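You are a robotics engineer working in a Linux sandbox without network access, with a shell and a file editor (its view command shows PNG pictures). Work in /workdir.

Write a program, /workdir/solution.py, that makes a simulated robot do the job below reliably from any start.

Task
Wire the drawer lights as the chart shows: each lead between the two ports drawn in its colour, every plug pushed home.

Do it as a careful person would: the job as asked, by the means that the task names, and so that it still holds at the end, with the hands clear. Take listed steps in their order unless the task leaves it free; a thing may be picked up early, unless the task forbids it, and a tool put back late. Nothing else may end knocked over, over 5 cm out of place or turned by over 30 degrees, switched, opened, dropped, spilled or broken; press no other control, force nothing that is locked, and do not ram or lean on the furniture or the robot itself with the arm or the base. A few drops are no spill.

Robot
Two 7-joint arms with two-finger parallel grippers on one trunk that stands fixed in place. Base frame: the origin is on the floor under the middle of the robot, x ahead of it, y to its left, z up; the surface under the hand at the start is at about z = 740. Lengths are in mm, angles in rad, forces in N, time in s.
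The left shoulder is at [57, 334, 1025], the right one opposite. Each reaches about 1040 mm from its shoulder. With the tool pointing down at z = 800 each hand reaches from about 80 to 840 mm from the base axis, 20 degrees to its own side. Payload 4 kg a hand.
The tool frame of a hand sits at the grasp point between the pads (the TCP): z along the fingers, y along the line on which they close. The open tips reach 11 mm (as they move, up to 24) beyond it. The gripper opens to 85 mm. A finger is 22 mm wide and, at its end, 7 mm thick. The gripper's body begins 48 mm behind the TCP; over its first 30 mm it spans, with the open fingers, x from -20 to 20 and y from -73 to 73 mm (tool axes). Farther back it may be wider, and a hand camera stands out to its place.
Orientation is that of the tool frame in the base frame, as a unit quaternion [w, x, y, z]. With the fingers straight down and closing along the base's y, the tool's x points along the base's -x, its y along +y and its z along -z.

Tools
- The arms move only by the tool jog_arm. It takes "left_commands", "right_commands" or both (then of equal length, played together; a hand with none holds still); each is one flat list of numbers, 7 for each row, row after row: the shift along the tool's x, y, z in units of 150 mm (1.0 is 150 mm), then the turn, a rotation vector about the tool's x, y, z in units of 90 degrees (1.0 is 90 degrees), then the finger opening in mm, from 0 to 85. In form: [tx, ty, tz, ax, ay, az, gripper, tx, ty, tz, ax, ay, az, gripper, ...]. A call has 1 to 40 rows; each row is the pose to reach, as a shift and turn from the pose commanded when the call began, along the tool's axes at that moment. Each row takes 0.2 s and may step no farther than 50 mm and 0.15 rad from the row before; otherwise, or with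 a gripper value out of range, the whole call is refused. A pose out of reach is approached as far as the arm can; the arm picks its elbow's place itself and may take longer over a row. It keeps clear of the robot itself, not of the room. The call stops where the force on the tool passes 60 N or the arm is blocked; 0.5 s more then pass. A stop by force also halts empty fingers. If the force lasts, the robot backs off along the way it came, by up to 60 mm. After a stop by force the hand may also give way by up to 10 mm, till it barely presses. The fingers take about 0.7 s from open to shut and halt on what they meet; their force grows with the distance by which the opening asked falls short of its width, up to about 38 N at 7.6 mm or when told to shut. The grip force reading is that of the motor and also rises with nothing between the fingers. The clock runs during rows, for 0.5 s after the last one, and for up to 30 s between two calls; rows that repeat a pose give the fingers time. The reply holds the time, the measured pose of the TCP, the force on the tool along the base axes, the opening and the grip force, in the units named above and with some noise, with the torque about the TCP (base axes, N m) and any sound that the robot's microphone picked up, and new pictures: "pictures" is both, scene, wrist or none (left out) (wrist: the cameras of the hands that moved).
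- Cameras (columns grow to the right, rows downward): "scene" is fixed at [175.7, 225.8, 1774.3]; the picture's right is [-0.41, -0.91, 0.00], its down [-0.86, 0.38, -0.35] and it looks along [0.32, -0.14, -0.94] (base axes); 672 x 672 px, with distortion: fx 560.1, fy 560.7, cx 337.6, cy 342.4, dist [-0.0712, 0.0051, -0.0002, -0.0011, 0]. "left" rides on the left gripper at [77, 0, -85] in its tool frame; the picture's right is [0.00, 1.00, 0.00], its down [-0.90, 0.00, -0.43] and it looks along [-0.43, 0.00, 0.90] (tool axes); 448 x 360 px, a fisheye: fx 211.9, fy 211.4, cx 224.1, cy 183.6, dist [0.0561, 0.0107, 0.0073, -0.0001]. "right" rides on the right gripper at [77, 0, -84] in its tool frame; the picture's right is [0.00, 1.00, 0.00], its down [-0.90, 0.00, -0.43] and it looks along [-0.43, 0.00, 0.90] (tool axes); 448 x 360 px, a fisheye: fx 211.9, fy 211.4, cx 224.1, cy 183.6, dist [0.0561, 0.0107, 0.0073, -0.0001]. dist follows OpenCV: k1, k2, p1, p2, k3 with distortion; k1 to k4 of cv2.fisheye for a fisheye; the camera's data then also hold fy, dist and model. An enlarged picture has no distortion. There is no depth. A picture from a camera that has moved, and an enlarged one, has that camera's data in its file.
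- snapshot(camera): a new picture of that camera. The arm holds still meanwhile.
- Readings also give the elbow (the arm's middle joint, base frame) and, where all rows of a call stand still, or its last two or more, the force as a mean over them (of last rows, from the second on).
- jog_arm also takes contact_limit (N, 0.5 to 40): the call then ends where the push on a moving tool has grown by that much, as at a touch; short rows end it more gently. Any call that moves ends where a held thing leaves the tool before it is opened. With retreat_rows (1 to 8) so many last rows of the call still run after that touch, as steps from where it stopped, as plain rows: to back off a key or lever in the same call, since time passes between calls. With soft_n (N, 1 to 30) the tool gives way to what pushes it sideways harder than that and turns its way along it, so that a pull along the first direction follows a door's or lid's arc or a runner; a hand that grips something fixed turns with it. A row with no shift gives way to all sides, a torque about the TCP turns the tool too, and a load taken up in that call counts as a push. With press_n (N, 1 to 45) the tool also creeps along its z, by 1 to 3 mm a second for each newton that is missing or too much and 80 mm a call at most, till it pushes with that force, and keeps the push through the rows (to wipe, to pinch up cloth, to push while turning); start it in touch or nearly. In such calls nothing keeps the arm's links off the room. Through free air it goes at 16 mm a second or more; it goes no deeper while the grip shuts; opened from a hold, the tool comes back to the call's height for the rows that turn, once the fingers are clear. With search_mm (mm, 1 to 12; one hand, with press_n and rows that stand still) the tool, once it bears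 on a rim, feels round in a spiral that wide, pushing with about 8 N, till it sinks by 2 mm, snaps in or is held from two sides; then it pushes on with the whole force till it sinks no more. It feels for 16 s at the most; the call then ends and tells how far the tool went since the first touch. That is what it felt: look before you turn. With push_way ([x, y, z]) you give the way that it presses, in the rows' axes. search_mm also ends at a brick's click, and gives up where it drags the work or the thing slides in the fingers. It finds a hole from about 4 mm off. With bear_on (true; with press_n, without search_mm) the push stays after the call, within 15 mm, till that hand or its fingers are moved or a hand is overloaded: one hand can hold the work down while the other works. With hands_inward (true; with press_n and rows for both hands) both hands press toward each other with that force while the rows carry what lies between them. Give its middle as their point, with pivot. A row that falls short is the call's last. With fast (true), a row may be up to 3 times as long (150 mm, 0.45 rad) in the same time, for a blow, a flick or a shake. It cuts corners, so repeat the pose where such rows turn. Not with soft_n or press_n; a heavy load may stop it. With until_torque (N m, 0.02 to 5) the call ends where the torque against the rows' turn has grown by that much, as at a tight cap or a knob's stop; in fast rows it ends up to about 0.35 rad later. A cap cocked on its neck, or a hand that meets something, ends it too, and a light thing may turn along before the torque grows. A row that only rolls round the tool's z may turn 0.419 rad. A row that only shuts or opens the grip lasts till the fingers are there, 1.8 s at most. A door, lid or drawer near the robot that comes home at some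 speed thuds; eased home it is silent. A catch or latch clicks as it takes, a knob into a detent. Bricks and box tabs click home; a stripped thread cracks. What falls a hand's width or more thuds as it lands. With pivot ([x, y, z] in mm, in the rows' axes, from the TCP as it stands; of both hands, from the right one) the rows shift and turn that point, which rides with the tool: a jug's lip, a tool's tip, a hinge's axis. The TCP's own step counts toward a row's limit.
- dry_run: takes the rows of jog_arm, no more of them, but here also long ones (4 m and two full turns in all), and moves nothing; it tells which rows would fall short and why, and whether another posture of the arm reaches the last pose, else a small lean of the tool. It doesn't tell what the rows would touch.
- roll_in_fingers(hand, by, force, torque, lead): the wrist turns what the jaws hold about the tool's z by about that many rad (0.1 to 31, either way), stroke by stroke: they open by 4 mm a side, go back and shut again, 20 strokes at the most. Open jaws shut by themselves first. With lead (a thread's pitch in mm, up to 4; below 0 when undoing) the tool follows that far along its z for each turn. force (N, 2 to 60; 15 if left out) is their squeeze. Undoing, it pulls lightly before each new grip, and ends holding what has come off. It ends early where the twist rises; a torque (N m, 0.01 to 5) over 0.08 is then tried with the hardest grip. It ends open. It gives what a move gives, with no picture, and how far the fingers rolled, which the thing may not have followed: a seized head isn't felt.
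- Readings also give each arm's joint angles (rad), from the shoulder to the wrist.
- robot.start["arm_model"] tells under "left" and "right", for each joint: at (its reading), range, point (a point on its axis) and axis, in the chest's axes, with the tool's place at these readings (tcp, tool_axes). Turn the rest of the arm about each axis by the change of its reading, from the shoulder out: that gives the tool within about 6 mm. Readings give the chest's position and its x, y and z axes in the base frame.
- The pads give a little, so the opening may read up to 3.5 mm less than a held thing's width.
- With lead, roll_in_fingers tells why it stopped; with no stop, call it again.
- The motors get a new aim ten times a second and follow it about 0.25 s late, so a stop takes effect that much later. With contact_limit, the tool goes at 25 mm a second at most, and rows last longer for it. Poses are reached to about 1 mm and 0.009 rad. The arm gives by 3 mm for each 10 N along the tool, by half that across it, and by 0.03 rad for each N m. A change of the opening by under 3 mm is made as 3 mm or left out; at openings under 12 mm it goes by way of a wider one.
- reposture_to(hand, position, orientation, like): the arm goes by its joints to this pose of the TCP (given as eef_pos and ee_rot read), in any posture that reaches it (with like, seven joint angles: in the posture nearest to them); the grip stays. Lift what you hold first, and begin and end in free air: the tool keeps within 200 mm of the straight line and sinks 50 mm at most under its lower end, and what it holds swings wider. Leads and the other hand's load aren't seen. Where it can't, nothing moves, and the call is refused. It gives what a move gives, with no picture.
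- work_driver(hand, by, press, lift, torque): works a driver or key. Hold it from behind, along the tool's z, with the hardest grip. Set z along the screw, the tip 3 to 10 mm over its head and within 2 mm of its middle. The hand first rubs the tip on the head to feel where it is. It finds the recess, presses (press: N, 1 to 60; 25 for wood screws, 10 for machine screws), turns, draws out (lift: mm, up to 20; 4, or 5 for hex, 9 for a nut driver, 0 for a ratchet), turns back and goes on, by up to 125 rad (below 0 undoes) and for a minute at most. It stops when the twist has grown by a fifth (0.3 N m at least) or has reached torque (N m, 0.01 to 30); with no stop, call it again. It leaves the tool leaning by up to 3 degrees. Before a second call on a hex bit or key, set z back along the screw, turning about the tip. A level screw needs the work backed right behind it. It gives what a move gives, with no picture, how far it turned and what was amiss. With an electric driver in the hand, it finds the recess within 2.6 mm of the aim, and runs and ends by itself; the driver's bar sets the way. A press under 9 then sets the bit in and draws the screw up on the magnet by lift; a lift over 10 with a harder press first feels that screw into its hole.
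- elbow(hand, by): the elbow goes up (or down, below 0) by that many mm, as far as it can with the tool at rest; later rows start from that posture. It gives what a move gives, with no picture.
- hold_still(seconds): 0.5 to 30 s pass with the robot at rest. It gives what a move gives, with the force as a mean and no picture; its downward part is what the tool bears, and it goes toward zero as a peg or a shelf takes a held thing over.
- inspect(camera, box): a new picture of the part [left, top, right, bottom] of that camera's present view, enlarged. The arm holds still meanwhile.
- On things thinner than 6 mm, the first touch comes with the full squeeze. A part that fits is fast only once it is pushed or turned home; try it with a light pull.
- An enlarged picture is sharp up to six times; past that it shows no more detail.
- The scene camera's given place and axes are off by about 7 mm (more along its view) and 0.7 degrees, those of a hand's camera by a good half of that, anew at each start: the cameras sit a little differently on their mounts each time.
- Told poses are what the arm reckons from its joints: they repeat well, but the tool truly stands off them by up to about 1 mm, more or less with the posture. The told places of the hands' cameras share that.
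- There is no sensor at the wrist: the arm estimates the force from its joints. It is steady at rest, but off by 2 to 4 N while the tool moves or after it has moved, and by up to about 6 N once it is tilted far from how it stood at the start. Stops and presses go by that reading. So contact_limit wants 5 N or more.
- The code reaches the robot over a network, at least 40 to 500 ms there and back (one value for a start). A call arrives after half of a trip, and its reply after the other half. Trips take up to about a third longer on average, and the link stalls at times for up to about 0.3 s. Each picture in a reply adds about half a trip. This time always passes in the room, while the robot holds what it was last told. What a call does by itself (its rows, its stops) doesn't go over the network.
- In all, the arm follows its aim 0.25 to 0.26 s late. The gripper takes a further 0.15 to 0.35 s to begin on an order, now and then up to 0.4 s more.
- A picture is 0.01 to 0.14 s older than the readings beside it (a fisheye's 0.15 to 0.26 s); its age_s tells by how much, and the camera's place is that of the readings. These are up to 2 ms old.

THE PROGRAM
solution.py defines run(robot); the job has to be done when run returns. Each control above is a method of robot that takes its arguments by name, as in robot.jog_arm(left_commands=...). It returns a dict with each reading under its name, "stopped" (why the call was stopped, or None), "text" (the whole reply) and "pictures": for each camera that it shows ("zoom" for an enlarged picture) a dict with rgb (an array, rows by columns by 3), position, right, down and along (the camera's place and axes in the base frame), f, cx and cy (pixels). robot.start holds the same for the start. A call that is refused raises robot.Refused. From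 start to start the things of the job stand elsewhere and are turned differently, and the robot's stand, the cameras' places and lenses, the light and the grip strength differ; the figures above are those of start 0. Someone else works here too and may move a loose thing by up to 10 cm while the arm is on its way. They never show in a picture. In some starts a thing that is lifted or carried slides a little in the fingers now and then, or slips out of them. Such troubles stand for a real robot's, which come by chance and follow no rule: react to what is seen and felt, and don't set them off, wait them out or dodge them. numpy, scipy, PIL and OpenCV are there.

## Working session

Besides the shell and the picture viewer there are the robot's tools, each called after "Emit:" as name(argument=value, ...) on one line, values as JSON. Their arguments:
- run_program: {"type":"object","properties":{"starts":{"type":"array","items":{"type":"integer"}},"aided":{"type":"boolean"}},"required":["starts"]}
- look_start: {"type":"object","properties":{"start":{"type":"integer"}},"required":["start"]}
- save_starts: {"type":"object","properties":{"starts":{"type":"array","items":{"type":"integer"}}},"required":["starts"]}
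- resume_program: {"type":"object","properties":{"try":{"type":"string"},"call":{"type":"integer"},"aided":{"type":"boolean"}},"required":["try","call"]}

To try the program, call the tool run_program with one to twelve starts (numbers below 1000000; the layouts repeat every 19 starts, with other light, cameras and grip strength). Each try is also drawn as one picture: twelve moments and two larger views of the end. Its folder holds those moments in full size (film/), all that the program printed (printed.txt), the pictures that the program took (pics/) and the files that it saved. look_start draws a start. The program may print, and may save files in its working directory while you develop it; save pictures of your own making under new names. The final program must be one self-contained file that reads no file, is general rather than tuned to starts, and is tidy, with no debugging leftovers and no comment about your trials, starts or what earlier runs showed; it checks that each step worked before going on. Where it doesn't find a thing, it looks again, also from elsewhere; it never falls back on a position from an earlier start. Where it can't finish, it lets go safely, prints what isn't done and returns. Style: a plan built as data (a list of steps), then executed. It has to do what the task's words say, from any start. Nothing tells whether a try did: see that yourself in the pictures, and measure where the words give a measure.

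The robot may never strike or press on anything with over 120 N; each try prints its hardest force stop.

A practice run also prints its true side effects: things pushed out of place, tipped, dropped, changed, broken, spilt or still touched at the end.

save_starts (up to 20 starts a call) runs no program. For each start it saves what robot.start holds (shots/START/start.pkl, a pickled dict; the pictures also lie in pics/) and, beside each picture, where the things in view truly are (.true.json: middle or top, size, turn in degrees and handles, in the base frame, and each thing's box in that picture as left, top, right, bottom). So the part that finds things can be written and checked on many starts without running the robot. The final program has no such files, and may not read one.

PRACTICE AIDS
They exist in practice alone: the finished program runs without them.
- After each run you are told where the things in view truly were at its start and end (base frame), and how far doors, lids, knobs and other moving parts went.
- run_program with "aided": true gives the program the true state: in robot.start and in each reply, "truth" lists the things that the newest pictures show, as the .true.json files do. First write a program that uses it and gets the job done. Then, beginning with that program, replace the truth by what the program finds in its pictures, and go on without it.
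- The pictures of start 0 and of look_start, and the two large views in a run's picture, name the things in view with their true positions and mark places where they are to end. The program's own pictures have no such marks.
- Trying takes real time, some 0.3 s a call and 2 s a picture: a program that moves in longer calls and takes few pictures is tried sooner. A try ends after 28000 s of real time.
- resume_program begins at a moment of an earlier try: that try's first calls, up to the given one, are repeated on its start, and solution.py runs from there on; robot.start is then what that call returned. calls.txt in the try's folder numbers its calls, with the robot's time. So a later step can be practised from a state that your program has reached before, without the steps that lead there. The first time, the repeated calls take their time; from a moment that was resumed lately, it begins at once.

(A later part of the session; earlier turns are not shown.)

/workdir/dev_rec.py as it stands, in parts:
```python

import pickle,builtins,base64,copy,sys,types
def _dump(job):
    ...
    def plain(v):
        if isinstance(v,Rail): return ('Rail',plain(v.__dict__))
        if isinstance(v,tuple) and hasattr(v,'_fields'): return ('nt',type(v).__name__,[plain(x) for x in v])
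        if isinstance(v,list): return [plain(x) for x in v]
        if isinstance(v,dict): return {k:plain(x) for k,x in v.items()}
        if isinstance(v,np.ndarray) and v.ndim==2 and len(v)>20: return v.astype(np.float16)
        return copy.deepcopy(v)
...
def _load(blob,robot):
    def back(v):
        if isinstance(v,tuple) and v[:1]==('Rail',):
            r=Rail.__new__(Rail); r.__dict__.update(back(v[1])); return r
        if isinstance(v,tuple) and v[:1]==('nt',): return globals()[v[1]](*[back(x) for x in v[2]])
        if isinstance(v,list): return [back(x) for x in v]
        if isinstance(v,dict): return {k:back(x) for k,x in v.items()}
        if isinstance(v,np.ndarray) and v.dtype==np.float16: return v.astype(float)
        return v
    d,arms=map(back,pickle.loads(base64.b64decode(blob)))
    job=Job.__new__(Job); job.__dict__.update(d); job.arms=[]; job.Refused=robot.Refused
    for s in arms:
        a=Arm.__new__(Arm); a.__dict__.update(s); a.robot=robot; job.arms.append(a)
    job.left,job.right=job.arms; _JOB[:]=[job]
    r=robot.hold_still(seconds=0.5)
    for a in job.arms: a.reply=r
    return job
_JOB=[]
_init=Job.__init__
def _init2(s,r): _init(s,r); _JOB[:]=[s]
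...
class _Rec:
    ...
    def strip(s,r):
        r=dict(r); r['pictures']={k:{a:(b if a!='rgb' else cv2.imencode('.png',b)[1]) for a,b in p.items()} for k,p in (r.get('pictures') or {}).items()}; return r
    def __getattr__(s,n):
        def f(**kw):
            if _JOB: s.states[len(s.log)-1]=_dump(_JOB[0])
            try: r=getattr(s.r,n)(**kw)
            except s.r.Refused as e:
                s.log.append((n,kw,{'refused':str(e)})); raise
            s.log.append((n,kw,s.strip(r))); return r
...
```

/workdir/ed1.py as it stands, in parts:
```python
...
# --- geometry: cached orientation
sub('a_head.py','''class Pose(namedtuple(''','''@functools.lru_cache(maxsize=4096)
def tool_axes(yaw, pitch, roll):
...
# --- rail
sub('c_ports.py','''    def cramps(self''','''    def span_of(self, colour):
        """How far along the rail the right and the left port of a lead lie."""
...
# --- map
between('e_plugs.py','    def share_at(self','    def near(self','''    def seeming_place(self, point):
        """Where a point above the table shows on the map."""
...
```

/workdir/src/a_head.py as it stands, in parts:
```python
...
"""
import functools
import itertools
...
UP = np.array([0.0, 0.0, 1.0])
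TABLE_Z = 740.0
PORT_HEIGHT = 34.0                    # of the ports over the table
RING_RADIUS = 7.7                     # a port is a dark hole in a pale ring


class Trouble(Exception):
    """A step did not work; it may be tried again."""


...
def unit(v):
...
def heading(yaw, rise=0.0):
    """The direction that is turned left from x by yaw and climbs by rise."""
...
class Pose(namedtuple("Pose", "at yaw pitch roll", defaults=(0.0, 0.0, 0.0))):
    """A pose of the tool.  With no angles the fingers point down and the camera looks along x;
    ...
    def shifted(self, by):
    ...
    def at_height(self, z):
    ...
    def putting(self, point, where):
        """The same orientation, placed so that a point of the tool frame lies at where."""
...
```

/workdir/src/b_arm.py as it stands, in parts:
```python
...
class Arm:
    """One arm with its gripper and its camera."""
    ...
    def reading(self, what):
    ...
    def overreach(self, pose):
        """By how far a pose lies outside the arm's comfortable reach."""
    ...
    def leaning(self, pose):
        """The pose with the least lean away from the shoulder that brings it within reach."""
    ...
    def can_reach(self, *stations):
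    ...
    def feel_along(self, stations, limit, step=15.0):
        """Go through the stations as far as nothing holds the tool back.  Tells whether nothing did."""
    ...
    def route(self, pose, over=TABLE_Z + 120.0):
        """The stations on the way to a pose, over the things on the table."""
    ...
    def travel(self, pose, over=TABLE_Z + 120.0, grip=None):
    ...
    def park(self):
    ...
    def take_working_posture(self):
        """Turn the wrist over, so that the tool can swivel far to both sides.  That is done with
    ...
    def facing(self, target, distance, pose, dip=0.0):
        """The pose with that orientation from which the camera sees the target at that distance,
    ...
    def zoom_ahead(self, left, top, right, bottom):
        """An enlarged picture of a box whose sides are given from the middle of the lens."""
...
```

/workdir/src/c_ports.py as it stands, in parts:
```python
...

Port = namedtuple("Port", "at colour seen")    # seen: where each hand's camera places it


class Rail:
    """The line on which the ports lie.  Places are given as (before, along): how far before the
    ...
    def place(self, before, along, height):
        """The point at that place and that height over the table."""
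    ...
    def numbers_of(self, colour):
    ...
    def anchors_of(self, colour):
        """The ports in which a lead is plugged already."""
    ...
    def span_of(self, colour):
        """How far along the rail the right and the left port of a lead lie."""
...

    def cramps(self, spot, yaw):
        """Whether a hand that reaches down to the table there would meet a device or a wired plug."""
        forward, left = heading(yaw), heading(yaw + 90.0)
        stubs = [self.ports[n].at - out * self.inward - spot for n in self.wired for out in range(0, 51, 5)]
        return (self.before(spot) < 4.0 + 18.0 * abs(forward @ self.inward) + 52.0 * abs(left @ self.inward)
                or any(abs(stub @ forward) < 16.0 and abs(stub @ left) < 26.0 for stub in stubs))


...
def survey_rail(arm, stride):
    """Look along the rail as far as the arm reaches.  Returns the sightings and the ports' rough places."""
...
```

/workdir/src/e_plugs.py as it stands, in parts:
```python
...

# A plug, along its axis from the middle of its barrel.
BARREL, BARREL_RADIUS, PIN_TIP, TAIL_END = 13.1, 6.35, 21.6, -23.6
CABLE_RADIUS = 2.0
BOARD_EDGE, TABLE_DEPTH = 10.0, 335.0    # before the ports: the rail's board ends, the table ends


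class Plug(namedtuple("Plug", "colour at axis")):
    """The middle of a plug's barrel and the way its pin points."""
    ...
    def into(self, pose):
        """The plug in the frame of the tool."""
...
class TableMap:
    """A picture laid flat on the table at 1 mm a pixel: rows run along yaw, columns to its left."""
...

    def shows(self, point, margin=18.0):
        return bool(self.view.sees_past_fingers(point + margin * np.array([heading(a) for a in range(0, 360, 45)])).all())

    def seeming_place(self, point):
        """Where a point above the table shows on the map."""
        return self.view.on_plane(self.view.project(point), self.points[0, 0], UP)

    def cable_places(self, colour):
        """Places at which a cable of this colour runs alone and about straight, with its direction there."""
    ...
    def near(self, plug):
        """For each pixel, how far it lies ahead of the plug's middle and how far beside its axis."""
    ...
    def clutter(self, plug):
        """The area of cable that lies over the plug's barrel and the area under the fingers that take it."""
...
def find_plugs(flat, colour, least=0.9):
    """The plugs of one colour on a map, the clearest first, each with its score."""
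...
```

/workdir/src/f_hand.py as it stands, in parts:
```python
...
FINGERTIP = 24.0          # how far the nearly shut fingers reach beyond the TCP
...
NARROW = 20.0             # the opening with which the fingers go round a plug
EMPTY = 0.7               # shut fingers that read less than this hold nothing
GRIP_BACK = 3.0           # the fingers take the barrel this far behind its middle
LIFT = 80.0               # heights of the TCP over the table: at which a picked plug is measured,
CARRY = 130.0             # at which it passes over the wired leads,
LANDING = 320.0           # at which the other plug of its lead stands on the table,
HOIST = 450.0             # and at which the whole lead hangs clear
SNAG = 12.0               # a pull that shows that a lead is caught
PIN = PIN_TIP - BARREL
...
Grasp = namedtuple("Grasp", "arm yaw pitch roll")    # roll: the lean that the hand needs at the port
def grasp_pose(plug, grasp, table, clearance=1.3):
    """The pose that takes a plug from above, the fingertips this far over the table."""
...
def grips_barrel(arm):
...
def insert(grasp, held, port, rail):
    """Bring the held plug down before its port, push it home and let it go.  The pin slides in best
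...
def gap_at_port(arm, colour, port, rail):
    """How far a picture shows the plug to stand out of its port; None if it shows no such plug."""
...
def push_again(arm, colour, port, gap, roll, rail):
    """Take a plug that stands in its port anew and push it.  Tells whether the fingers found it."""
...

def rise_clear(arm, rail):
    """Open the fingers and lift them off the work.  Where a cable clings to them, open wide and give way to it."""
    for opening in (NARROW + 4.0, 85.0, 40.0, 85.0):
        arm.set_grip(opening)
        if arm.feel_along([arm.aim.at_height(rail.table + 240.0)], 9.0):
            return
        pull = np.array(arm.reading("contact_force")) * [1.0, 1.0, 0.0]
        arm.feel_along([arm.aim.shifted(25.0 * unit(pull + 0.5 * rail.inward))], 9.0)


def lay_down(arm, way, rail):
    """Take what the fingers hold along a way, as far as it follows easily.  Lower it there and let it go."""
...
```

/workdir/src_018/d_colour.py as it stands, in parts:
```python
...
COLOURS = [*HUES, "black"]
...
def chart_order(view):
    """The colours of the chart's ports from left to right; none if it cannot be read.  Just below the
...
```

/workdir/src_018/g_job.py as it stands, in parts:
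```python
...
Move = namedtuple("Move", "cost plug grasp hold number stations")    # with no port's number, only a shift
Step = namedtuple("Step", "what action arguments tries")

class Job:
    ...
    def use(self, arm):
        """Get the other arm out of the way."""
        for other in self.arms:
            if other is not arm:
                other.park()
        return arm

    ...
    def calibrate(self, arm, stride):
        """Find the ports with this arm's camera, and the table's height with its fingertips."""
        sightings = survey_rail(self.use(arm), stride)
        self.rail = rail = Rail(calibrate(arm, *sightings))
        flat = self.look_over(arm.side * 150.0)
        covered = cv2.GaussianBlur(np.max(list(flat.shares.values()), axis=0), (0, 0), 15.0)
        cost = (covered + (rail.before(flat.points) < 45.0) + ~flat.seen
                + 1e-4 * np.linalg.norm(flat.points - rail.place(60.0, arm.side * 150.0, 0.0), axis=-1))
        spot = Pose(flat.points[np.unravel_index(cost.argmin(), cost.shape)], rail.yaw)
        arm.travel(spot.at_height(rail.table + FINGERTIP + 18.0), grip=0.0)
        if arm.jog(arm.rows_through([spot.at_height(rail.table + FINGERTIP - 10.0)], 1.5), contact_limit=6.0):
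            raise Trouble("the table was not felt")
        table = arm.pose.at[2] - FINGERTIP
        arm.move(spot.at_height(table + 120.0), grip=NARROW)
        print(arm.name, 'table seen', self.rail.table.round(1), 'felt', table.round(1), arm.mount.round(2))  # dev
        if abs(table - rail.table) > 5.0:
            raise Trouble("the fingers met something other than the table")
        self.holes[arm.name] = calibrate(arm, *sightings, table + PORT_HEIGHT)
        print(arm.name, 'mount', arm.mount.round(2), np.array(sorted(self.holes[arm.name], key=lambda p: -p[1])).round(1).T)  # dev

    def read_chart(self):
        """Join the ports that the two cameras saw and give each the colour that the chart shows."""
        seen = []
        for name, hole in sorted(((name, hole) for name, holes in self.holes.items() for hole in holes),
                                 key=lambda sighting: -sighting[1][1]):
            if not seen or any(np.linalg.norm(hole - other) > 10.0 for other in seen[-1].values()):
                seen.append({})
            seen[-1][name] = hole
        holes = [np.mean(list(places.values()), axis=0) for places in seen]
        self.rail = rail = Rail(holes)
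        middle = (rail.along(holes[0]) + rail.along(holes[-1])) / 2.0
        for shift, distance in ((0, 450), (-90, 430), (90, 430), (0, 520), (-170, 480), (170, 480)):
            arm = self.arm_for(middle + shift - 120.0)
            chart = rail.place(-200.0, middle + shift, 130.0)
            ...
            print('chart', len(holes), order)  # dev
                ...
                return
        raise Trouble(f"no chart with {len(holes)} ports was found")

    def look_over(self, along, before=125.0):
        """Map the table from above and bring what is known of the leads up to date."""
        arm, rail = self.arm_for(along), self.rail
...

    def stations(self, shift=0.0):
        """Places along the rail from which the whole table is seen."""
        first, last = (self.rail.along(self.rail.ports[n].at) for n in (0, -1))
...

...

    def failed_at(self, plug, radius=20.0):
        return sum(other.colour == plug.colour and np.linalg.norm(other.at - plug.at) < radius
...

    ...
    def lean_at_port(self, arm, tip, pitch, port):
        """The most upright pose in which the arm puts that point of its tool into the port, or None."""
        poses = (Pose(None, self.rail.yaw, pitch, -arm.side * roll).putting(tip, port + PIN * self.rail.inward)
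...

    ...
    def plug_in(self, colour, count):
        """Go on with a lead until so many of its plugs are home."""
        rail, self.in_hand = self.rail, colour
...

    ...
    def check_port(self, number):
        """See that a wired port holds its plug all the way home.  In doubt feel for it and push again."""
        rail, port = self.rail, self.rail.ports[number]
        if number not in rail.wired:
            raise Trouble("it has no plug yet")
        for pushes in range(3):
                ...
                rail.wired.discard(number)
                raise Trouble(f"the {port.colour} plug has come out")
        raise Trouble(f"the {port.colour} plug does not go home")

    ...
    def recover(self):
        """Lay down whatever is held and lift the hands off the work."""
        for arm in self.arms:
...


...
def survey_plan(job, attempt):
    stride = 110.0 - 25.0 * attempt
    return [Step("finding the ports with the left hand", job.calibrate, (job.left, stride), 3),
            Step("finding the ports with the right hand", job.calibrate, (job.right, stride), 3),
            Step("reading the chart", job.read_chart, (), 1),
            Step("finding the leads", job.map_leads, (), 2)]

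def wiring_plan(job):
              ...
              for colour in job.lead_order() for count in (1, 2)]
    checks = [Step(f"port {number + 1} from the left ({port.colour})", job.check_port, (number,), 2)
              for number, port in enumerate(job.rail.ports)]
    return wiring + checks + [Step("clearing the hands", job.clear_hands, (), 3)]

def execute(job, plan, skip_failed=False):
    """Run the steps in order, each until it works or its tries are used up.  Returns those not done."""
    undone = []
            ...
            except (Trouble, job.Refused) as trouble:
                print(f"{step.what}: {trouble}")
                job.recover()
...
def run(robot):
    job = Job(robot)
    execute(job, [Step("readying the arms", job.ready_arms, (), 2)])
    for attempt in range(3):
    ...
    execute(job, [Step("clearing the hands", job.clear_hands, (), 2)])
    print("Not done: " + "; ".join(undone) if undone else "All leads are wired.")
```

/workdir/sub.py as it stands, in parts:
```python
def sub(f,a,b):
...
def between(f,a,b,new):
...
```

```bash
cd /workdir && rm src/g_job.py && cat > src/g_moves.py <<'E'

# ---------------------------------------------------------------- choosing a move

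LEASH = 290.0             # a plug may lie this far from the port in which its lead is plugged
HANG = 70.0               # the free plug of a hoisted lead hangs this far behind the held one
# A lead that is let down comes to lie in a U.  Points of it: ahead of and beside the held plug, and their weight.
U_SHAPE = np.array([(0, 0, 1.5), (0, 55, 1.5), (-70, 0, 0.4), (-70, 55, 0.4), (-140, 0, 0.3), (-140, 50, 0.3),
                    (-200, 25, 0.3)])
USUAL_TIP = np.array([-PIN_TIP - GRIP_BACK, 0.0, FINGERTIP - 4.0])    # of a held plug, in the frame of the tool

# A move takes a plug, or a place on its cable, along a way: to the port of that number, or else to a clear place.
Move = namedtuple("Move", "cost target by_cable grasp way number")


def pose_at_port(arm, tip, pitch, port, rail):
    """The most upright pose in which the arm puts that point of its tool into the port, or None."""
    poses = (Pose(None, rail.yaw, pitch, -arm.side * roll).putting(tip, port + PIN * rail.inward)
             for roll in (0.0, 8.0, 16.0, 24.0))
    return next((pose for pose in poses if not arm.overreach(pose)), None)


class Planner:
    """Finds the moves for one lead.  A lead that is loose at both ends is hoisted clear of the others
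    and let down from above, so that it always comes to lie on top and never hooks into them."""

    def __init__(self, scene, colour):
        self.scene, self.rail, self.colour = scene, scene.rail, colour
        self.anchors = self.rail.anchors_of(colour)
        self.covers = [other for other in scene.order if other != colour
                       and (self.rail.anchors_of(other) or scene.order.index(other) < scene.order.index(colour))]
        others = [points for name, points in scene.cables.items() if name != colour]
        others += [np.tile(plug.at, (100, 1)) for plug in scene.loose if plug.colour != colour]
        counts = np.histogram2d(*self.cells(np.vstack(others)), bins=(np.arange(120), np.arange(400)))[0]
        self.crowd = 2.0 * ndimage.gaussian_filter(counts, 4.0)    # about 1 on a single cable

    def cells(self, points):
        return np.array([self.rail.before(points) + 100.0, self.rail.along(points) + 1000.0]) / 5.0

    def crowding(self, points):
        return 10.0 * ndimage.map_coordinates(self.crowd, self.cells(points) - 0.5, order=1)

    def plug_cost(self, points):
        """How bad these places are for a plug that is to be taken again."""
        rail = self.rail
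        failed = sum(np.linalg.norm(points - plug.at, axis=-1) < 50.0 for plug in self.scene.failures)
        return (40.0 * rail.covered(points, self.covers) + 12.0 * rail.covered(points, self.covers, 30.0)
                + rail.outside(points, 45.0) + 8.0 * failed)

    def takers(self, numbers):
        """The arms that reach one of these ports."""
        return [arm for arm in self.scene.arms
                if any(pose_at_port(arm, USUAL_TIP, 0.0, self.rail.ports[n].at, self.rail) for n in numbers)]

    def reach_cost(self, arms, spot):
        pose = Pose(spot).at_height(self.rail.table + FINGERTIP)
        return min((0.5 * arm.overreach(pose) for arm in arms), default=0.0)

    def high(self, arm, pose, height=HOIST):
        return arm.leaning(pose.at_height(self.rail.table + height))

    def hoist(self, arm, pose):
        """The way up from a pose, till the lead hangs clear of the table and of the rail."""
        rail = self.rail
        drawn = pose.shifted(-max(0.0, 130.0 - rail.before(pose.at)) * rail.inward)
        return [pose.at_height(max(pose.at[2], rail.table + CARRY)), self.high(arm, drawn)]

    def landings(self, arm, number):
        """Poses from which to let a lead down on its way to a port, so that its other plug lands on bare table
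        toward the second port.  Gives the best with a wide and with a narrow landing, each with its cost."""
        rail, port = self.rail, self.rail.ports[number].at
        second, = (n for n in rail.numbers_of(self.colour) if n != number)
        takers, way = self.takers([second]), np.sign(number - second)
        for asides in (range(130, 241, 15), range(40, 130, 15)):
            options = []
            for before, aside in itertools.product(range(130, 281, 15), asides):
                spot = rail.place(before, rail.along(port) + way * aside, BARREL_RADIUS)
                over = self.high(arm, Pose(spot + HANG * rail.inward, rail.yaw))
                if 210.0 < np.hypot(before, aside) < LEASH:
                    options.append((self.crowding(spot[None])[0] + self.plug_cost(spot) + 0.06 * abs(aside - 170.0)
                                    + 0.15 * np.hypot(over.pitch, over.roll) + arm.overreach(over)
                                    + self.reach_cost(takers, spot), over))
            yield min(options, key=lambda option: option[0])

    def berths(self, arm, side, turns):
        """Poses in which to lay a hoisted lead down where it is in no other's way: the best for each turn, with its
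        cost.  Side tells whether its other plug lies to the left."""
        rail = self.rail
        spots, takers = rail.grid(80, 290), self.takers(rail.numbers_of(self.colour))
        reach = np.array([self.reach_cost(takers, spot) + 2.0 * self.reach_cost([arm], spot)
                          + 0.5 * arm.overreach(self.high(arm, Pose(spot))) for spot in spots])
        for turn in turns:
            yaw = rail.yaw + turn
            lead = spots[:, None] + U_SHAPE[:, :2] @ np.array([heading(yaw), side * heading(yaw + 90.0)])
            cost = (reach + self.crowding(lead) @ U_SHAPE[:, 2] + self.plug_cost(lead[:, :2]).sum(axis=1)
                    + rail.outside(lead, 0.0).sum(axis=1) + 0.1 * abs(turn)
                    + 0.02 * np.abs(rail.along(spots) - np.mean(rail.span_of(self.colour))))
            yield cost.min(), Pose(spots[cost.argmin()], yaw)

    def clear_spot(self, arm):
        """A place on bare table for the free plug of a lead that is plugged in at its other end."""
        rail, spots = self.rail, self.rail.grid(110, 280)
        free = [n for n in rail.numbers_of(self.colour) if n not in rail.wired]
        way, takers = np.sign(np.mean(rail.span_of(self.colour)) - rail.along(self.anchors[0])), self.takers(free)
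        cost = (self.crowding(spots) + self.plug_cost(spots)
                + 0.5 * np.maximum(np.linalg.norm(spots - self.anchors[0], axis=1) - LEASH + 25.0, 0.0)
                + 0.08 * np.abs(way * rail.along(spots - self.anchors[0]) - 150.0)
                + [self.reach_cost(takers, spot) + self.reach_cost([arm], spot) for spot in spots])
        return Pose(spots[cost.argmin()], rail.yaw + 60.0 * way)

    def ways_aside(self, arm, start, side=0.0, turns=(0.0, 45.0, -45.0)):
        """Ways from a pose to a clear place for what is held there, each with its cost."""
        rail = self.rail
        if self.anchors:
            back = start.shifted(-max(0.0, 70.0 - rail.before(start.at)) * rail.inward)
            yield 0.0, [back] + [pose.at_height(rail.table + CARRY) for pose in (back, self.clear_spot(arm))]
            return
        for cost, berth in self.berths(arm, side, turns):
            yield cost, [*self.hoist(arm, start), self.high(arm, berth), berth.at_height(rail.table + LIFT)]

    def grasps(self, target, turns=(0.0, 360.0, -360.0), pitches=(0.0, 6.0, 12.0, -6.0, -12.0)):
        """The grasps that reach something on the table, each with its cost and pose."""
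        for arm, pitch, turn in itertools.product(self.scene.arms, pitches, turns):
            grasp = Grasp(arm, target.yaw + turn, pitch, 0.0)
            low = grasp_pose(target, grasp, self.rail.table)
            if abs(grasp.yaw) < 215.0 and not arm.overreach(low) and arm.overreach(low.shifted(100.0 * UP)) < 15.0:
                yield 0.8 * abs(pitch) + 0.1 * max(abs(grasp.yaw) - 70.0, 0.0), grasp, low

    def side_of(self, plug):
        """1 if the rest of its lead lies to the left of a plug, else -1."""
        others = [other.at for other in self.scene.loose
                  if other.colour == self.colour and 15.0 < np.linalg.norm(other.at - plug.at) < 120.0]
        rest = np.vstack([plug.at, *(others or [self.scene.cables[self.colour]])])
        return 1.0 if np.mean((rest - plug.at) @ heading(plug.yaw + 90.0)) > 0.0 else -1.0

    def wirings(self, plug):
        """The moves that take a plug to a free port of its colour, if possible without crossing its lead."""
        rail, numbers = self.rail, self.rail.numbers_of(self.colour)
        landings = functools.cache(lambda arm, number: list(self.landings(arm, number)))
        for number, (cost, grasp, low) in itertools.product(set(numbers) - rail.wired, self.grasps(plug)):
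            arm = grasp.arm
            end = pose_at_port(arm, plug.into(low).tip, grasp.pitch, rail.ports[number].at, rail)
            if end is None:
                continue
            cost += 0.3 * abs(end.roll) - 0.005 * arm.side * end.at[1]
            grasp = grasp._replace(roll=end.roll)
            arrival = end.shifted(-35.0 * rail.inward).at_height(rail.table + CARRY)
            if self.anchors:
                yield Move(cost, plug, False, grasp, [low.at_height(rail.table + CARRY), arrival], number)
                continue
            cost += 60.0 * ((self.side_of(plug) > 0.0) == (number == numbers[0]))
            for extra, over in landings(arm, number):
                way = [*self.hoist(arm, low), over, self.high(arm, over, LANDING), arrival]
                yield Move(cost + extra, plug, False, grasp, way, number)

    def removals(self, plug):
        """The moves that take a plug to a clear place."""
        for arm in self.scene.arms:
            for cost, grasp, low in [option for option in self.grasps(plug) if option[1].arm is arm][:2]:
                for extra, way in self.ways_aside(arm, low, self.side_of(plug), np.arange(-135.0, 136.0, 45.0)):
                    yield Move(cost + extra, plug, False, grasp, way, None)

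    def pinches(self, flat, plugs):
        """The moves that draw the lead by its cable to a clear place.  The cable is taken near a free end."""
        rail = self.rail
        tails = [plug.at + TAIL_END * plug.axis for plug in plugs]

        def hindrance(hold):
            ahead, aside = flat.near(hold)
            under = (np.abs(ahead + GRIP_BACK) < 13.0) & (aside < 18.0)
            others = sum(share[under & ((aside > 5.0) | (colour != self.colour))].sum()
                         for colour, share in flat.shares.items())
            return (0.3 * others + 0.3 * min((np.linalg.norm(hold.at - tail) for tail in tails), default=0.0)
                    + sum(0.5 * max(150.0 - np.linalg.norm(hold.at - anchor), 0.0) for anchor in self.anchors)
                    + 30.0 * self.scene.failed_at(hold) + 200.0 * rail.cramps(hold.at, hold.yaw))

        for hold in sorted(flat.cable_places(self.colour), key=hindrance)[:3]:
            for cost, grasp, low in self.grasps(hold, (0.0, 180.0, -180.0, -360.0), (0.0, 12.0, -12.0)):
                for extra, way in self.ways_aside(grasp.arm, low, turns=[0.0]):
                    way = [pose._replace(yaw=low.yaw) for pose in way]
                    yield Move(hindrance(hold) + cost + extra, hold, True, grasp, way, None)

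    def choose(self, wiring):
        """The best move that an arm can make: to a port if that is wanted, else to a clear place by
        the plug, else by the cable."""
        scene, rail = self.scene, self.rail
        plugs, flat = scene.find(self.colour)
        doubts = [(plug, 25.0 * scene.failed_at(plug) + 40.0 * min(over, 20.0) / 20.0 + 0.1 * min(beside, 200.0))
                  for plug, (over, beside) in zip(plugs, map(flat.clutter, plugs))
                  if scene.failed_at(plug) < 2 and not rail.cramps(plug.at - GRIP_BACK * plug.axis, plug.yaw)]

        def by_plug(moves):
            return (move._replace(cost=move.cost + doubt) for plug, doubt in doubts for move in moves(plug))

        for moves in [by_plug(self.wirings)] * wiring + [by_plug(self.removals), self.pinches(flat, plugs)]:
            for move in sorted(moves, key=lambda move: move.cost)[:12]:
                arm = scene.use(move.grasp.arm)
                down = move.way[-1].at_height(rail.table + PORT_HEIGHT + FINGERTIP)
                if arm.can_reach(*arm.route(grasp_pose(move.target, move.grasp, rail.table)), *move.way, down):
                    return move
        raise Trouble(f"the {self.colour} lead cannot be taken")
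E
cat > src/h_job.py <<'E'

# ---------------------------------------------------------------- the scene

class Scene:
    """The arms and what they have seen."""

    def __init__(self, robot):
        self.left, self.right = self.arms = [Arm(robot, "left"), Arm(robot, "right")]
        self.Refused = robot.Refused
        self.rail = None
        self.holes = {}           # arm name: the ports that this arm's camera saw
        self.order = []           # the leads, in the order in which they are wired
        self.loose = []           # the loose plugs, as last seen
        self.cables = {colour: np.zeros((0, 3)) for colour in COLOURS}    # points that each lead covers
        self.failures = []        # plugs and places on cables that could not be taken
        self.doubtful = set()     # ports at which a push was broken off
        self.in_hand = None       # the colour of the lead that was taken last

    def use(self, arm):
        """Get the other arm out of the way."""
        for other in self.arms:
            if other is not arm:
                other.park()
        return arm

    def arm_for(self, along):
        return self.use(self.left if along > 0.0 else self.right)

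    def ready_arms(self):
        for arm in self.arms:
            arm.travel(arm.home)
        for arm in self.arms:
            arm.take_working_posture()

    def clear_hands(self):
        for arm in self.arms:
            arm.park()

    def calibrate(self, arm, stride):
        """Find the ports with this arm's camera, and the table's height with its fingertips."""
        sightings = survey_rail(self.use(arm), stride)
        self.rail = rail = Rail(calibrate(arm, *sightings))
        flat = self.look_over(arm.side * 150.0)
        covered = cv2.GaussianBlur(np.max(list(flat.shares.values()), axis=0), (0, 0), 15.0)
        cost = (covered + (rail.before(flat.points) < 45.0) + ~flat.seen
                + 1e-4 * np.linalg.norm(flat.points - rail.place(60.0, arm.side * 150.0, 0.0), axis=-1))
        spot = Pose(flat.points[np.unravel_index(cost.argmin(), cost.shape)], rail.yaw)
        arm.travel(spot.at_height(rail.table + FINGERTIP + 18.0), grip=0.0)
        if arm.feel_along([spot.at_height(rail.table + FINGERTIP - 10.0)], 6.0, step=1.5):
            raise Trouble("the table was not felt")
        table = arm.pose.at[2] - FINGERTIP
        arm.move(spot.at_height(table + 120.0), grip=NARROW)
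        print(arm.name, 'table seen', self.rail.table.round(1), 'felt', table.round(1), arm.mount.round(2))  # dev
        if abs(table - rail.table) > 5.0:
            raise Trouble("the fingers met something other than the table")
        self.holes[arm.name] = calibrate(arm, *sightings, table + PORT_HEIGHT)
        print(arm.name, 'mount', arm.mount.round(2), np.array(sorted(self.holes[arm.name], key=lambda p: -p[1])).round(1).T)  # dev

    def read_chart(self):
        """Join the ports that the two cameras saw and give each the colour that the chart shows."""
        seen = []
        for name, hole in sorted(((name, hole) for name, holes in self.holes.items() for hole in holes),
                                 key=lambda sighting: -sighting[1][1]):
            if not seen or any(np.linalg.norm(hole - other) > 10.0 for other in seen[-1].values()):
                seen.append({})
            seen[-1][name] = hole
        holes = [np.mean(list(places.values()), axis=0) for places in seen]
        self.rail = rail = Rail(holes)
        middle = (rail.along(holes[0]) + rail.along(holes[-1])) / 2.0
        for shift, distance in ((0, 450), (-90, 430), (90, 430), (0, 520), (-170, 480), (170, 480)):
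            arm = self.arm_for(middle + shift - 120.0)
            chart = rail.place(-200.0, middle + shift, 130.0)
            arm.travel(arm.facing(chart, distance, Pose(None, rail.yaw, 35.0), dip=-8.0), grip=85.0)
            order = chart_order(arm.zoom_ahead(-120, -154, 120, 86))
            print('chart', len(holes), order)  # dev
            if len(order) == len(holes):
                rail.ports = [Port(*port) for port in zip(holes, order, seen)]
                return
        raise Trouble(f"no chart with {len(holes)} ports was found")

    def plugs_on(self, flat, colour, least):
        """The plugs of a colour that a map shows on the table, each with its score."""
        wired = [flat.seeming_place(anchor - 20.0 * self.rail.inward) for anchor in self.rail.anchors_of(colour)]
        return [(plug, score) for plug, score in find_plugs(flat, colour, least)
                if flat.shows(plug.at) and self.rail.before(plug.at) > 20.0
                and all(np.linalg.norm(plug.at - place) > 25.0 for place in wired)]

    def look_over(self, along, before=125.0):
        """Map the table from above and bring what is known of the leads up to date."""
        arm, rail = self.arm_for(along), self.rail
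        pose = Pose(rail.place(before, along, 245.0), rail.yaw)
        while arm.overreach(pose):
            pose = pose.shifted(10.0 * unit((arm.home.at + [60.0, 0.0, 0.0] - pose.at) * [1.0, 1.0, 0.0]))
        arm.travel(pose, grip=NARROW)
        view = arm.zoom_ahead(-110, -184, 110, 36)
        flat = TableMap(view, rail, rail.place(175.0, along, BARREL_RADIUS), rail.yaw, 175, 200)
        self.loose = [plug for plug in self.loose if not flat.shows(plug.at)]
        for colour, known in self.cables.items():
            self.loose += [plug for plug, _ in self.plugs_on(flat, colour, 1.05)]
            covered = flat.points[::2, ::2][flat.shares[colour][::2, ::2] > 0.5]
            self.cables[colour] = np.vstack([known[~flat.holds(known)], covered])
        return flat

    def stations(self, shift=0.0):
        """Places along the rail from which the whole table is seen."""
        first, last = (self.rail.along(self.rail.ports[n].at) for n in (0, -1))
        return np.clip(np.linspace(first - 20.0, last + 20.0, 4) + shift, last - 100.0, first + 60.0)

    def map_leads(self):
        """See where the leads lie, and order them so that the fewest must be moved from under others."""
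        rail = self.rail
        for along in self.stations():
            self.look_over(along)
        colours = list(dict.fromkeys(port.colour for port in rail.ports))
        middle = rail.along(rail.origin)

        @functools.cache
        def removal(colour, earlier):
            return max((1.0 - 0.001 * abs(rail.along(plug.at) - middle) for plug in self.loose
                        if plug.colour == colour and rail.covered(plug.at, earlier)), default=0.0)

        self.order = min(itertools.permutations(colours),
                         key=lambda order: sum(removal(c, frozenset(order[:k])) for k, c in enumerate(order)))
        print('loose', [(p.colour, *p.at[:2].round().tolist(), round(p.yaw)) for p in self.loose], self.order)  # dev

    def failed_at(self, plug):
        return sum(other.colour == plug.colour and np.linalg.norm(other.at - plug.at) < 20.0
                   for other in self.failures)

    def find(self, colour):
        """The loose plugs of a colour and a map that shows them.  They are looked for where they should be,
        then everywhere, from other places and less strictly.  If none shows, the best map of the cable is given."""
        rail, fullest = self.rail, None
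        known = [rail.along(plug.at) for plug in self.loose if plug.colour == colour]
        tied = [rail.along(anchor) for anchor in rail.anchors_of(colour)]
        expected = np.mean(known or tied or [0.0])
        for shift, before, least in ((0.0, 125.0, 1.05), (90.0, 70.0, 0.85), (-90.0, 170.0, 0.85)):
            places = sorted(self.stations(shift), key=lambda along: abs(along - expected))
            for along in [expected + shift / 3.0] + [a for a in places if not tied or abs(a - tied[0]) < 400.0]:
                flat = self.look_over(along, before)
                found = self.plugs_on(flat, colour, 0.85)
                print(' find', colour, round(along), [(*p.at[:2].round().tolist(), round(p.yaw), round(s, 2), *np.round(flat.clutter(p)).tolist()) for p, s in found])  # dev
                if found and found[0][1] > least:
                    return [plug for plug, score in found[:2 - len(tied)] if score > found[0][1] - 0.35], flat
                fullest = max(fullest or flat, flat, key=lambda flat: flat.shares[colour].sum())
        return [], fullest


# ---------------------------------------------------------------- the steps

HOME_GAP = 1.8            # a plug that seems to stand out farther than this is not home


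def look_at_port(scene, number):
    """How far the plug stands out of this port, seen from above it; None if no plug is seen there."""
    rail, port = scene.rail, scene.rail.ports[number]
    arm = scene.arm_for(rail.along(port.at))
    for aside in (0.0, 45.0 * arm.side):
        above = port.place_for(arm) - 70.0 * rail.inward + aside * rail.leftward + 160.0 * UP
        poses = [Pose(None, rail.yaw, pitch).putting(arm.camera_at, above) for pitch in (5.0, 15.0, 25.0)]
        arm.travel(min(poses, key=arm.overreach), grip=NARROW)
        gap = gap_at_port(arm, port.colour, port.place_for(arm), rail)
        if gap is not None:
            return gap
    return None


def check_port(scene, number):
    """See that a wired port holds its plug all the way home.  In doubt feel for it and push again."""
    rail, port = scene.rail, scene.rail.ports[number]
    if number not in rail.wired:
        raise Trouble("it has no plug yet")
    for pushes in range(3):
        gap = look_at_port(scene, number)
        if (pushes > 0 if gap is None else gap < HOME_GAP):
            return
        arm = scene.arm_for(rail.along(port.at))
        lean = pose_at_port(arm, USUAL_TIP, 0.0, port.at, rail)
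        if not push_again(arm, port.colour, port.place_for(arm), gap or 0.0, lean.roll if lean else -24 * arm.side, rail):
            rail.wired.discard(number)
            raise Trouble(f"the {port.colour} plug has come out")
    raise Trouble(f"the {port.colour} plug does not go home")


def make_move(scene, move):
    rail, arm, colour = scene.rail, move.grasp.arm, move.target.colour
    print(' take', colour, 'cable' * move.by_cable, move.target.at.round(), arm.name, np.round(move.grasp[1:]), 'port', move.number, 'cost', round(move.cost), 'clock', arm.reply['clock'], [(*p.at.round().tolist(), *np.round(p[1:]).tolist()) for p in move.way[1:]])  # dev
    scene.in_hand = colour
    scene.failures.append(move.target)
    held = (pinch_cable if move.by_cable else pick)(move.grasp, move.target, rail)
    if move.number is None:
        put_aside(scene, arm, move.way)
        return
    port = rail.ports[move.number]
    arm.move(*move.way, step=15.0, contact_limit=SNAG)
    if not grips_barrel(arm):
        raise Trouble(f"the {colour} plug has slipped out of the fingers")
    scene.expect(colour, move.way[-2].at)
    scene.doubtful.add(move.number)
    insert(move.grasp, held, port.place_for(arm), rail)
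    scene.doubtful.discard(move.number)
    scene.failures = []
    rail.wired.add(move.number)
    gap = gap_at_port(arm, colour, port.place_for(arm), rail)
    if gap is None or gap > HOME_GAP:
        check_port(scene, move.number)


def put_aside(scene, arm, way):
    lay_down(arm, way, scene.rail)
    scene.expect(scene.in_hand, arm.aim.at)
    scene.look_over(scene.rail.along(arm.aim.at))


def clear_span(scene, colour):
    """Move the loose leads away whose plugs would end up under this one."""
    rail = scene.rail
    for _ in range(4):
        scene.look_over(np.mean(rail.span_of(colour)))
        under = [plug.colour for plug in scene.loose if plug.colour != colour and rail.covered(plug.at, [colour])
                 and not rail.anchors_of(plug.colour)]
        if not under:
            return
        make_move(scene, Planner(scene, under[0]).choose(wiring=False))
    raise Trouble("leads are still in the way")


def plug_in(scene, colour, count):
    """Go on with a lead until so many of its plugs are home."""
    rail = scene.rail
    for number in scene.doubtful.intersection(rail.numbers_of(colour)):
        if look_at_port(scene, number) is not None:
            rail.wired.add(number)
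            check_port(scene, number)
        scene.doubtful.discard(number)
    while len(rail.anchors_of(colour)) < count:
        move = Planner(scene, colour).choose(wiring=True)
        make_move(scene, move)
        if move.number is None:
            raise Trouble("the lead had to be moved to a better place first")


def recover(scene):
    """Lay down whatever is held and lift the hands off the work."""
    for arm in scene.arms:
        if scene.in_hand and arm.grip == 0.0 and arm.reading("opening") > EMPTY:
            ways = Planner(scene, scene.in_hand).ways_aside(arm, arm.pose)
            put_aside(scene, arm, min(ways, key=lambda option: option[0])[1])
        elif arm.aim.at[2] < TABLE_Z + 115.0:
            rise_clear(arm)


# ---------------------------------------------------------------- the plan

Step = namedtuple("Step", "what action arguments tries")


def survey_plan(scene, attempt):
    stride = 110.0 - 25.0 * attempt
    return [Step("finding the ports with the left hand", Scene.calibrate, (scene.left, stride), 3),
            Step("finding the ports with the right hand", Scene.calibrate, (scene.right, stride), 3),
            Step("reading the chart", Scene.read_chart, (), 1),
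            Step("finding the leads", Scene.map_leads, (), 2)]


def wiring_plan(scene):
    plan = []
    for colour in scene.order:
        if len(scene.rail.anchors_of(colour)) < 2:
            plan += [Step(f"making room for the {colour} lead", clear_span, (colour,), 3),
                     Step(f"the first {colour} plug", plug_in, (colour, 1), 10),
                     Step(f"the second {colour} plug", plug_in, (colour, 2), 10)]
    return plan + [Step(f"port {number + 1} from the left ({port.colour})", check_port, (number,), 2)
                   for number, port in enumerate(scene.rail.ports)]


def execute(scene, plan, skip_failed=False):
    """Run the steps in order, each until it works or its tries are used up.  Returns those not done."""
    undone = []
    for step in plan:
        print('STEP', step.what)  # dev
        for _ in range(step.tries * (skip_failed or not undone)):
            try:
                step.action(scene, *step.arguments)
                break
            except (Trouble, scene.Refused) as trouble:
                print(f"{step.what}: {trouble}")
                with contextlib.suppress(Trouble, scene.Refused):
                    recover(scene)
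        else:
            undone.append(step.what)
    return undone


def run(robot):
    scene = Scene(robot)
    execute(scene, [Step("readying the arms", Scene.ready_arms, (), 2)])
    for attempt in range(3):
        undone = execute(scene, survey_plan(scene, attempt))
        if not undone:
            break
    for _ in range(0 if undone else 3):
        undone = execute(scene, wiring_plan(scene), skip_failed=True)
        if not undone:
            break
    undone += execute(scene, [Step("clearing the hands", Scene.clear_hands, (), 3)])
    print("Not done: " + "; ".join(undone) if undone else "All leads are wired.")
E
cat > ed2.py <<'E'
from sub import *
sub('a_head.py','import functools','import contextlib\nimport functools')
sub('c_ports.py','''Port = namedtuple("Port", "at colour seen")    # seen: where each hand's camera places it
''','''class Port(namedtuple("Port", "at colour seen")):
    """A port, the colour that the chart gives it, and where each hand's camera places it."""

    def place_for(self, arm):
        return self.seen.get(arm.name, self.at)
''')
sub('c_ports.py','''    def cramps(self''','''    def covered(self, points, colours, margin=0.0):
        """How many of these leads, once they are wired, hang over each point."""
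        return sum((self.along(points) > right - 25.0 - margin) & (self.along(points) < left + 25.0 + margin)
                   & (self.before(points) < LOOP + margin) for right, left in map(self.span_of, colours))

    def outside(self, points, margin):
        """By how far each point misses the bare table before the rail, less a margin."""
        left, right = (self.along(self.ports[number].at) for number in (0, -1))
        along, before = self.along(points), self.before(points)
        return np.maximum(margin + np.max([along - left - 170.0, right - 190.0 - along, 30.0 - before,
                                           before - TABLE_DEPTH + 10.0], axis=0), 0.0)

    def grid(self, nearest, farthest):
        """Places for a plug on the table, between these distances before the rail."""
        left, right = (self.along(self.ports[number].at) for number in (0, -1))
        return np.array([self.place(before, along, BARREL_RADIUS) for before in range(nearest, farthest + 1, 21)
                         for along in np.arange(right - 150.0, left + 100.0, 20.0)])

    def cramps(self''')
sub('e_plugs.py','''# A plug, along its axis from the middle of its barrel.
BARREL, BARREL_RADIUS, PIN_TIP, TAIL_END = 13.1, 6.35, 21.6, -23.6
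CABLE_RADIUS = 2.0
BOARD_EDGE, TABLE_DEPTH = 10.0, 335.0    # before the ports: the rail's board ends, the table ends

''','')
sub('a_head.py','''RING_RADIUS = 7.7                     # a port is a dark hole in a pale ring
''','''RING_RADIUS = 7.7                     # a port is a dark hole in a pale ring
BOARD_EDGE, TABLE_DEPTH = 10.0, 335.0    # how far before the ports the rail's board and the table end
LOOP = 195.0                          # a wired lead hangs over the table up to this far before the ports
BARREL, PIN_TIP, TAIL_END = 13.1, 21.6, -23.6    # a plug, along its axis from the middle of its barrel
BARREL_RADIUS = 6.35
''')
between('e_plugs.py','    def shows(self','    def seeming_place','''    def holds(self, points):
        """Whether each of these points lies in the seen part of the map."""
        offset = points - self.points[0, 0]
        cells = [offset @ heading(self.yaw + turn) for turn in (0.0, 90.0)]
        return ndimage.map_coordinates(self.seen, cells, order=0)

    def shows(self, point):
        return self.holds(point + 16.0 * np.array([heading(turn) for turn in range(0, 360, 45)])).all()

''')
sub('f_hand.py','def rise_clear(arm, rail):','def rise_clear(arm):')
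sub('f_hand.py','arm.aim.at_height(rail.table + 240.0)','arm.aim.at_height(TABLE_Z + 240.0)')
sub('f_hand.py','0.5 * rail.inward))], 9.0)','0.5 * heading(0.0)))], 9.0)')
sub('f_hand.py','    rise_clear(arm, rail)','    rise_clear(arm)')
sub('h_job.py','''    def failed_at(self''','''    def expect(self, colour, point):
        """Note that a lead has been moved, and about where its loose plugs now lie."""
        self.loose = [plug for plug in self.loose if plug.colour != colour]
        self.loose.append(Plug(colour, np.array([*point[:2], self.rail.table + BARREL_RADIUS]), self.rail.inward))
        self.cables[colour] = np.zeros((0, 3))

    def failed_at(self''')
E
python ed2.py
sed -i 's/\[a-g\]/[a-h]/g' build.sh
python - <<'E'
s=open('/workdir/dev_rec.py').read()
s=s.replace('Job.__new__(Job)','Scene.__new__(Scene)').replace('Job.__init__','Scene.__init__')
# keep the record small: jpeg pictures, thinned states
s=s.replace("cv2.imencode('.png',b)[1]","cv2.imencode('.jpg',b,[1,96,cv2.IMWRITE_JPEG_SAMPLING_FACTOR,cv2.IMWRITE_JPEG_SAMPLING_FACTOR_444])[1]")
s=s.replace("if _JOB: s.states[len(s.log)-1]=_dump(_JOB[0])","if _JOB and n!='dry_run': s.states[len(s.log)-1]=zlib.compress(_dump(_JOB[0]))").replace('import pickle,','import zlib,pickle,').replace("pickle.loads(base64.b64decode(blob))","pickle.loads(zlib.decompress(base64.b64decode(blob)))")
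s=s.replace("len(v)>20: return v.astype(np.float16)","len(v)>20: return v.round().astype(np.float16)")
open('/workdir/dev_rec.py','w').write(s)
E
sh build.sh && python lint.py; python -c "import cv2,sys,numpy,scipy;print(cv2.__version__,sys.version,numpy.__version__,scipy.__version__, cv2.IMWRITE_JPEG_SAMPLING_FACTOR_444)"
```

```text
undefined []
unused ['_', '__init__']
long [175, 769, 1417]
4.12.0 3.13.15 (main, Aug  5 2026, 12:25:43) [GCC 15.3.0] 2.3.5 1.16.1 1118481
```

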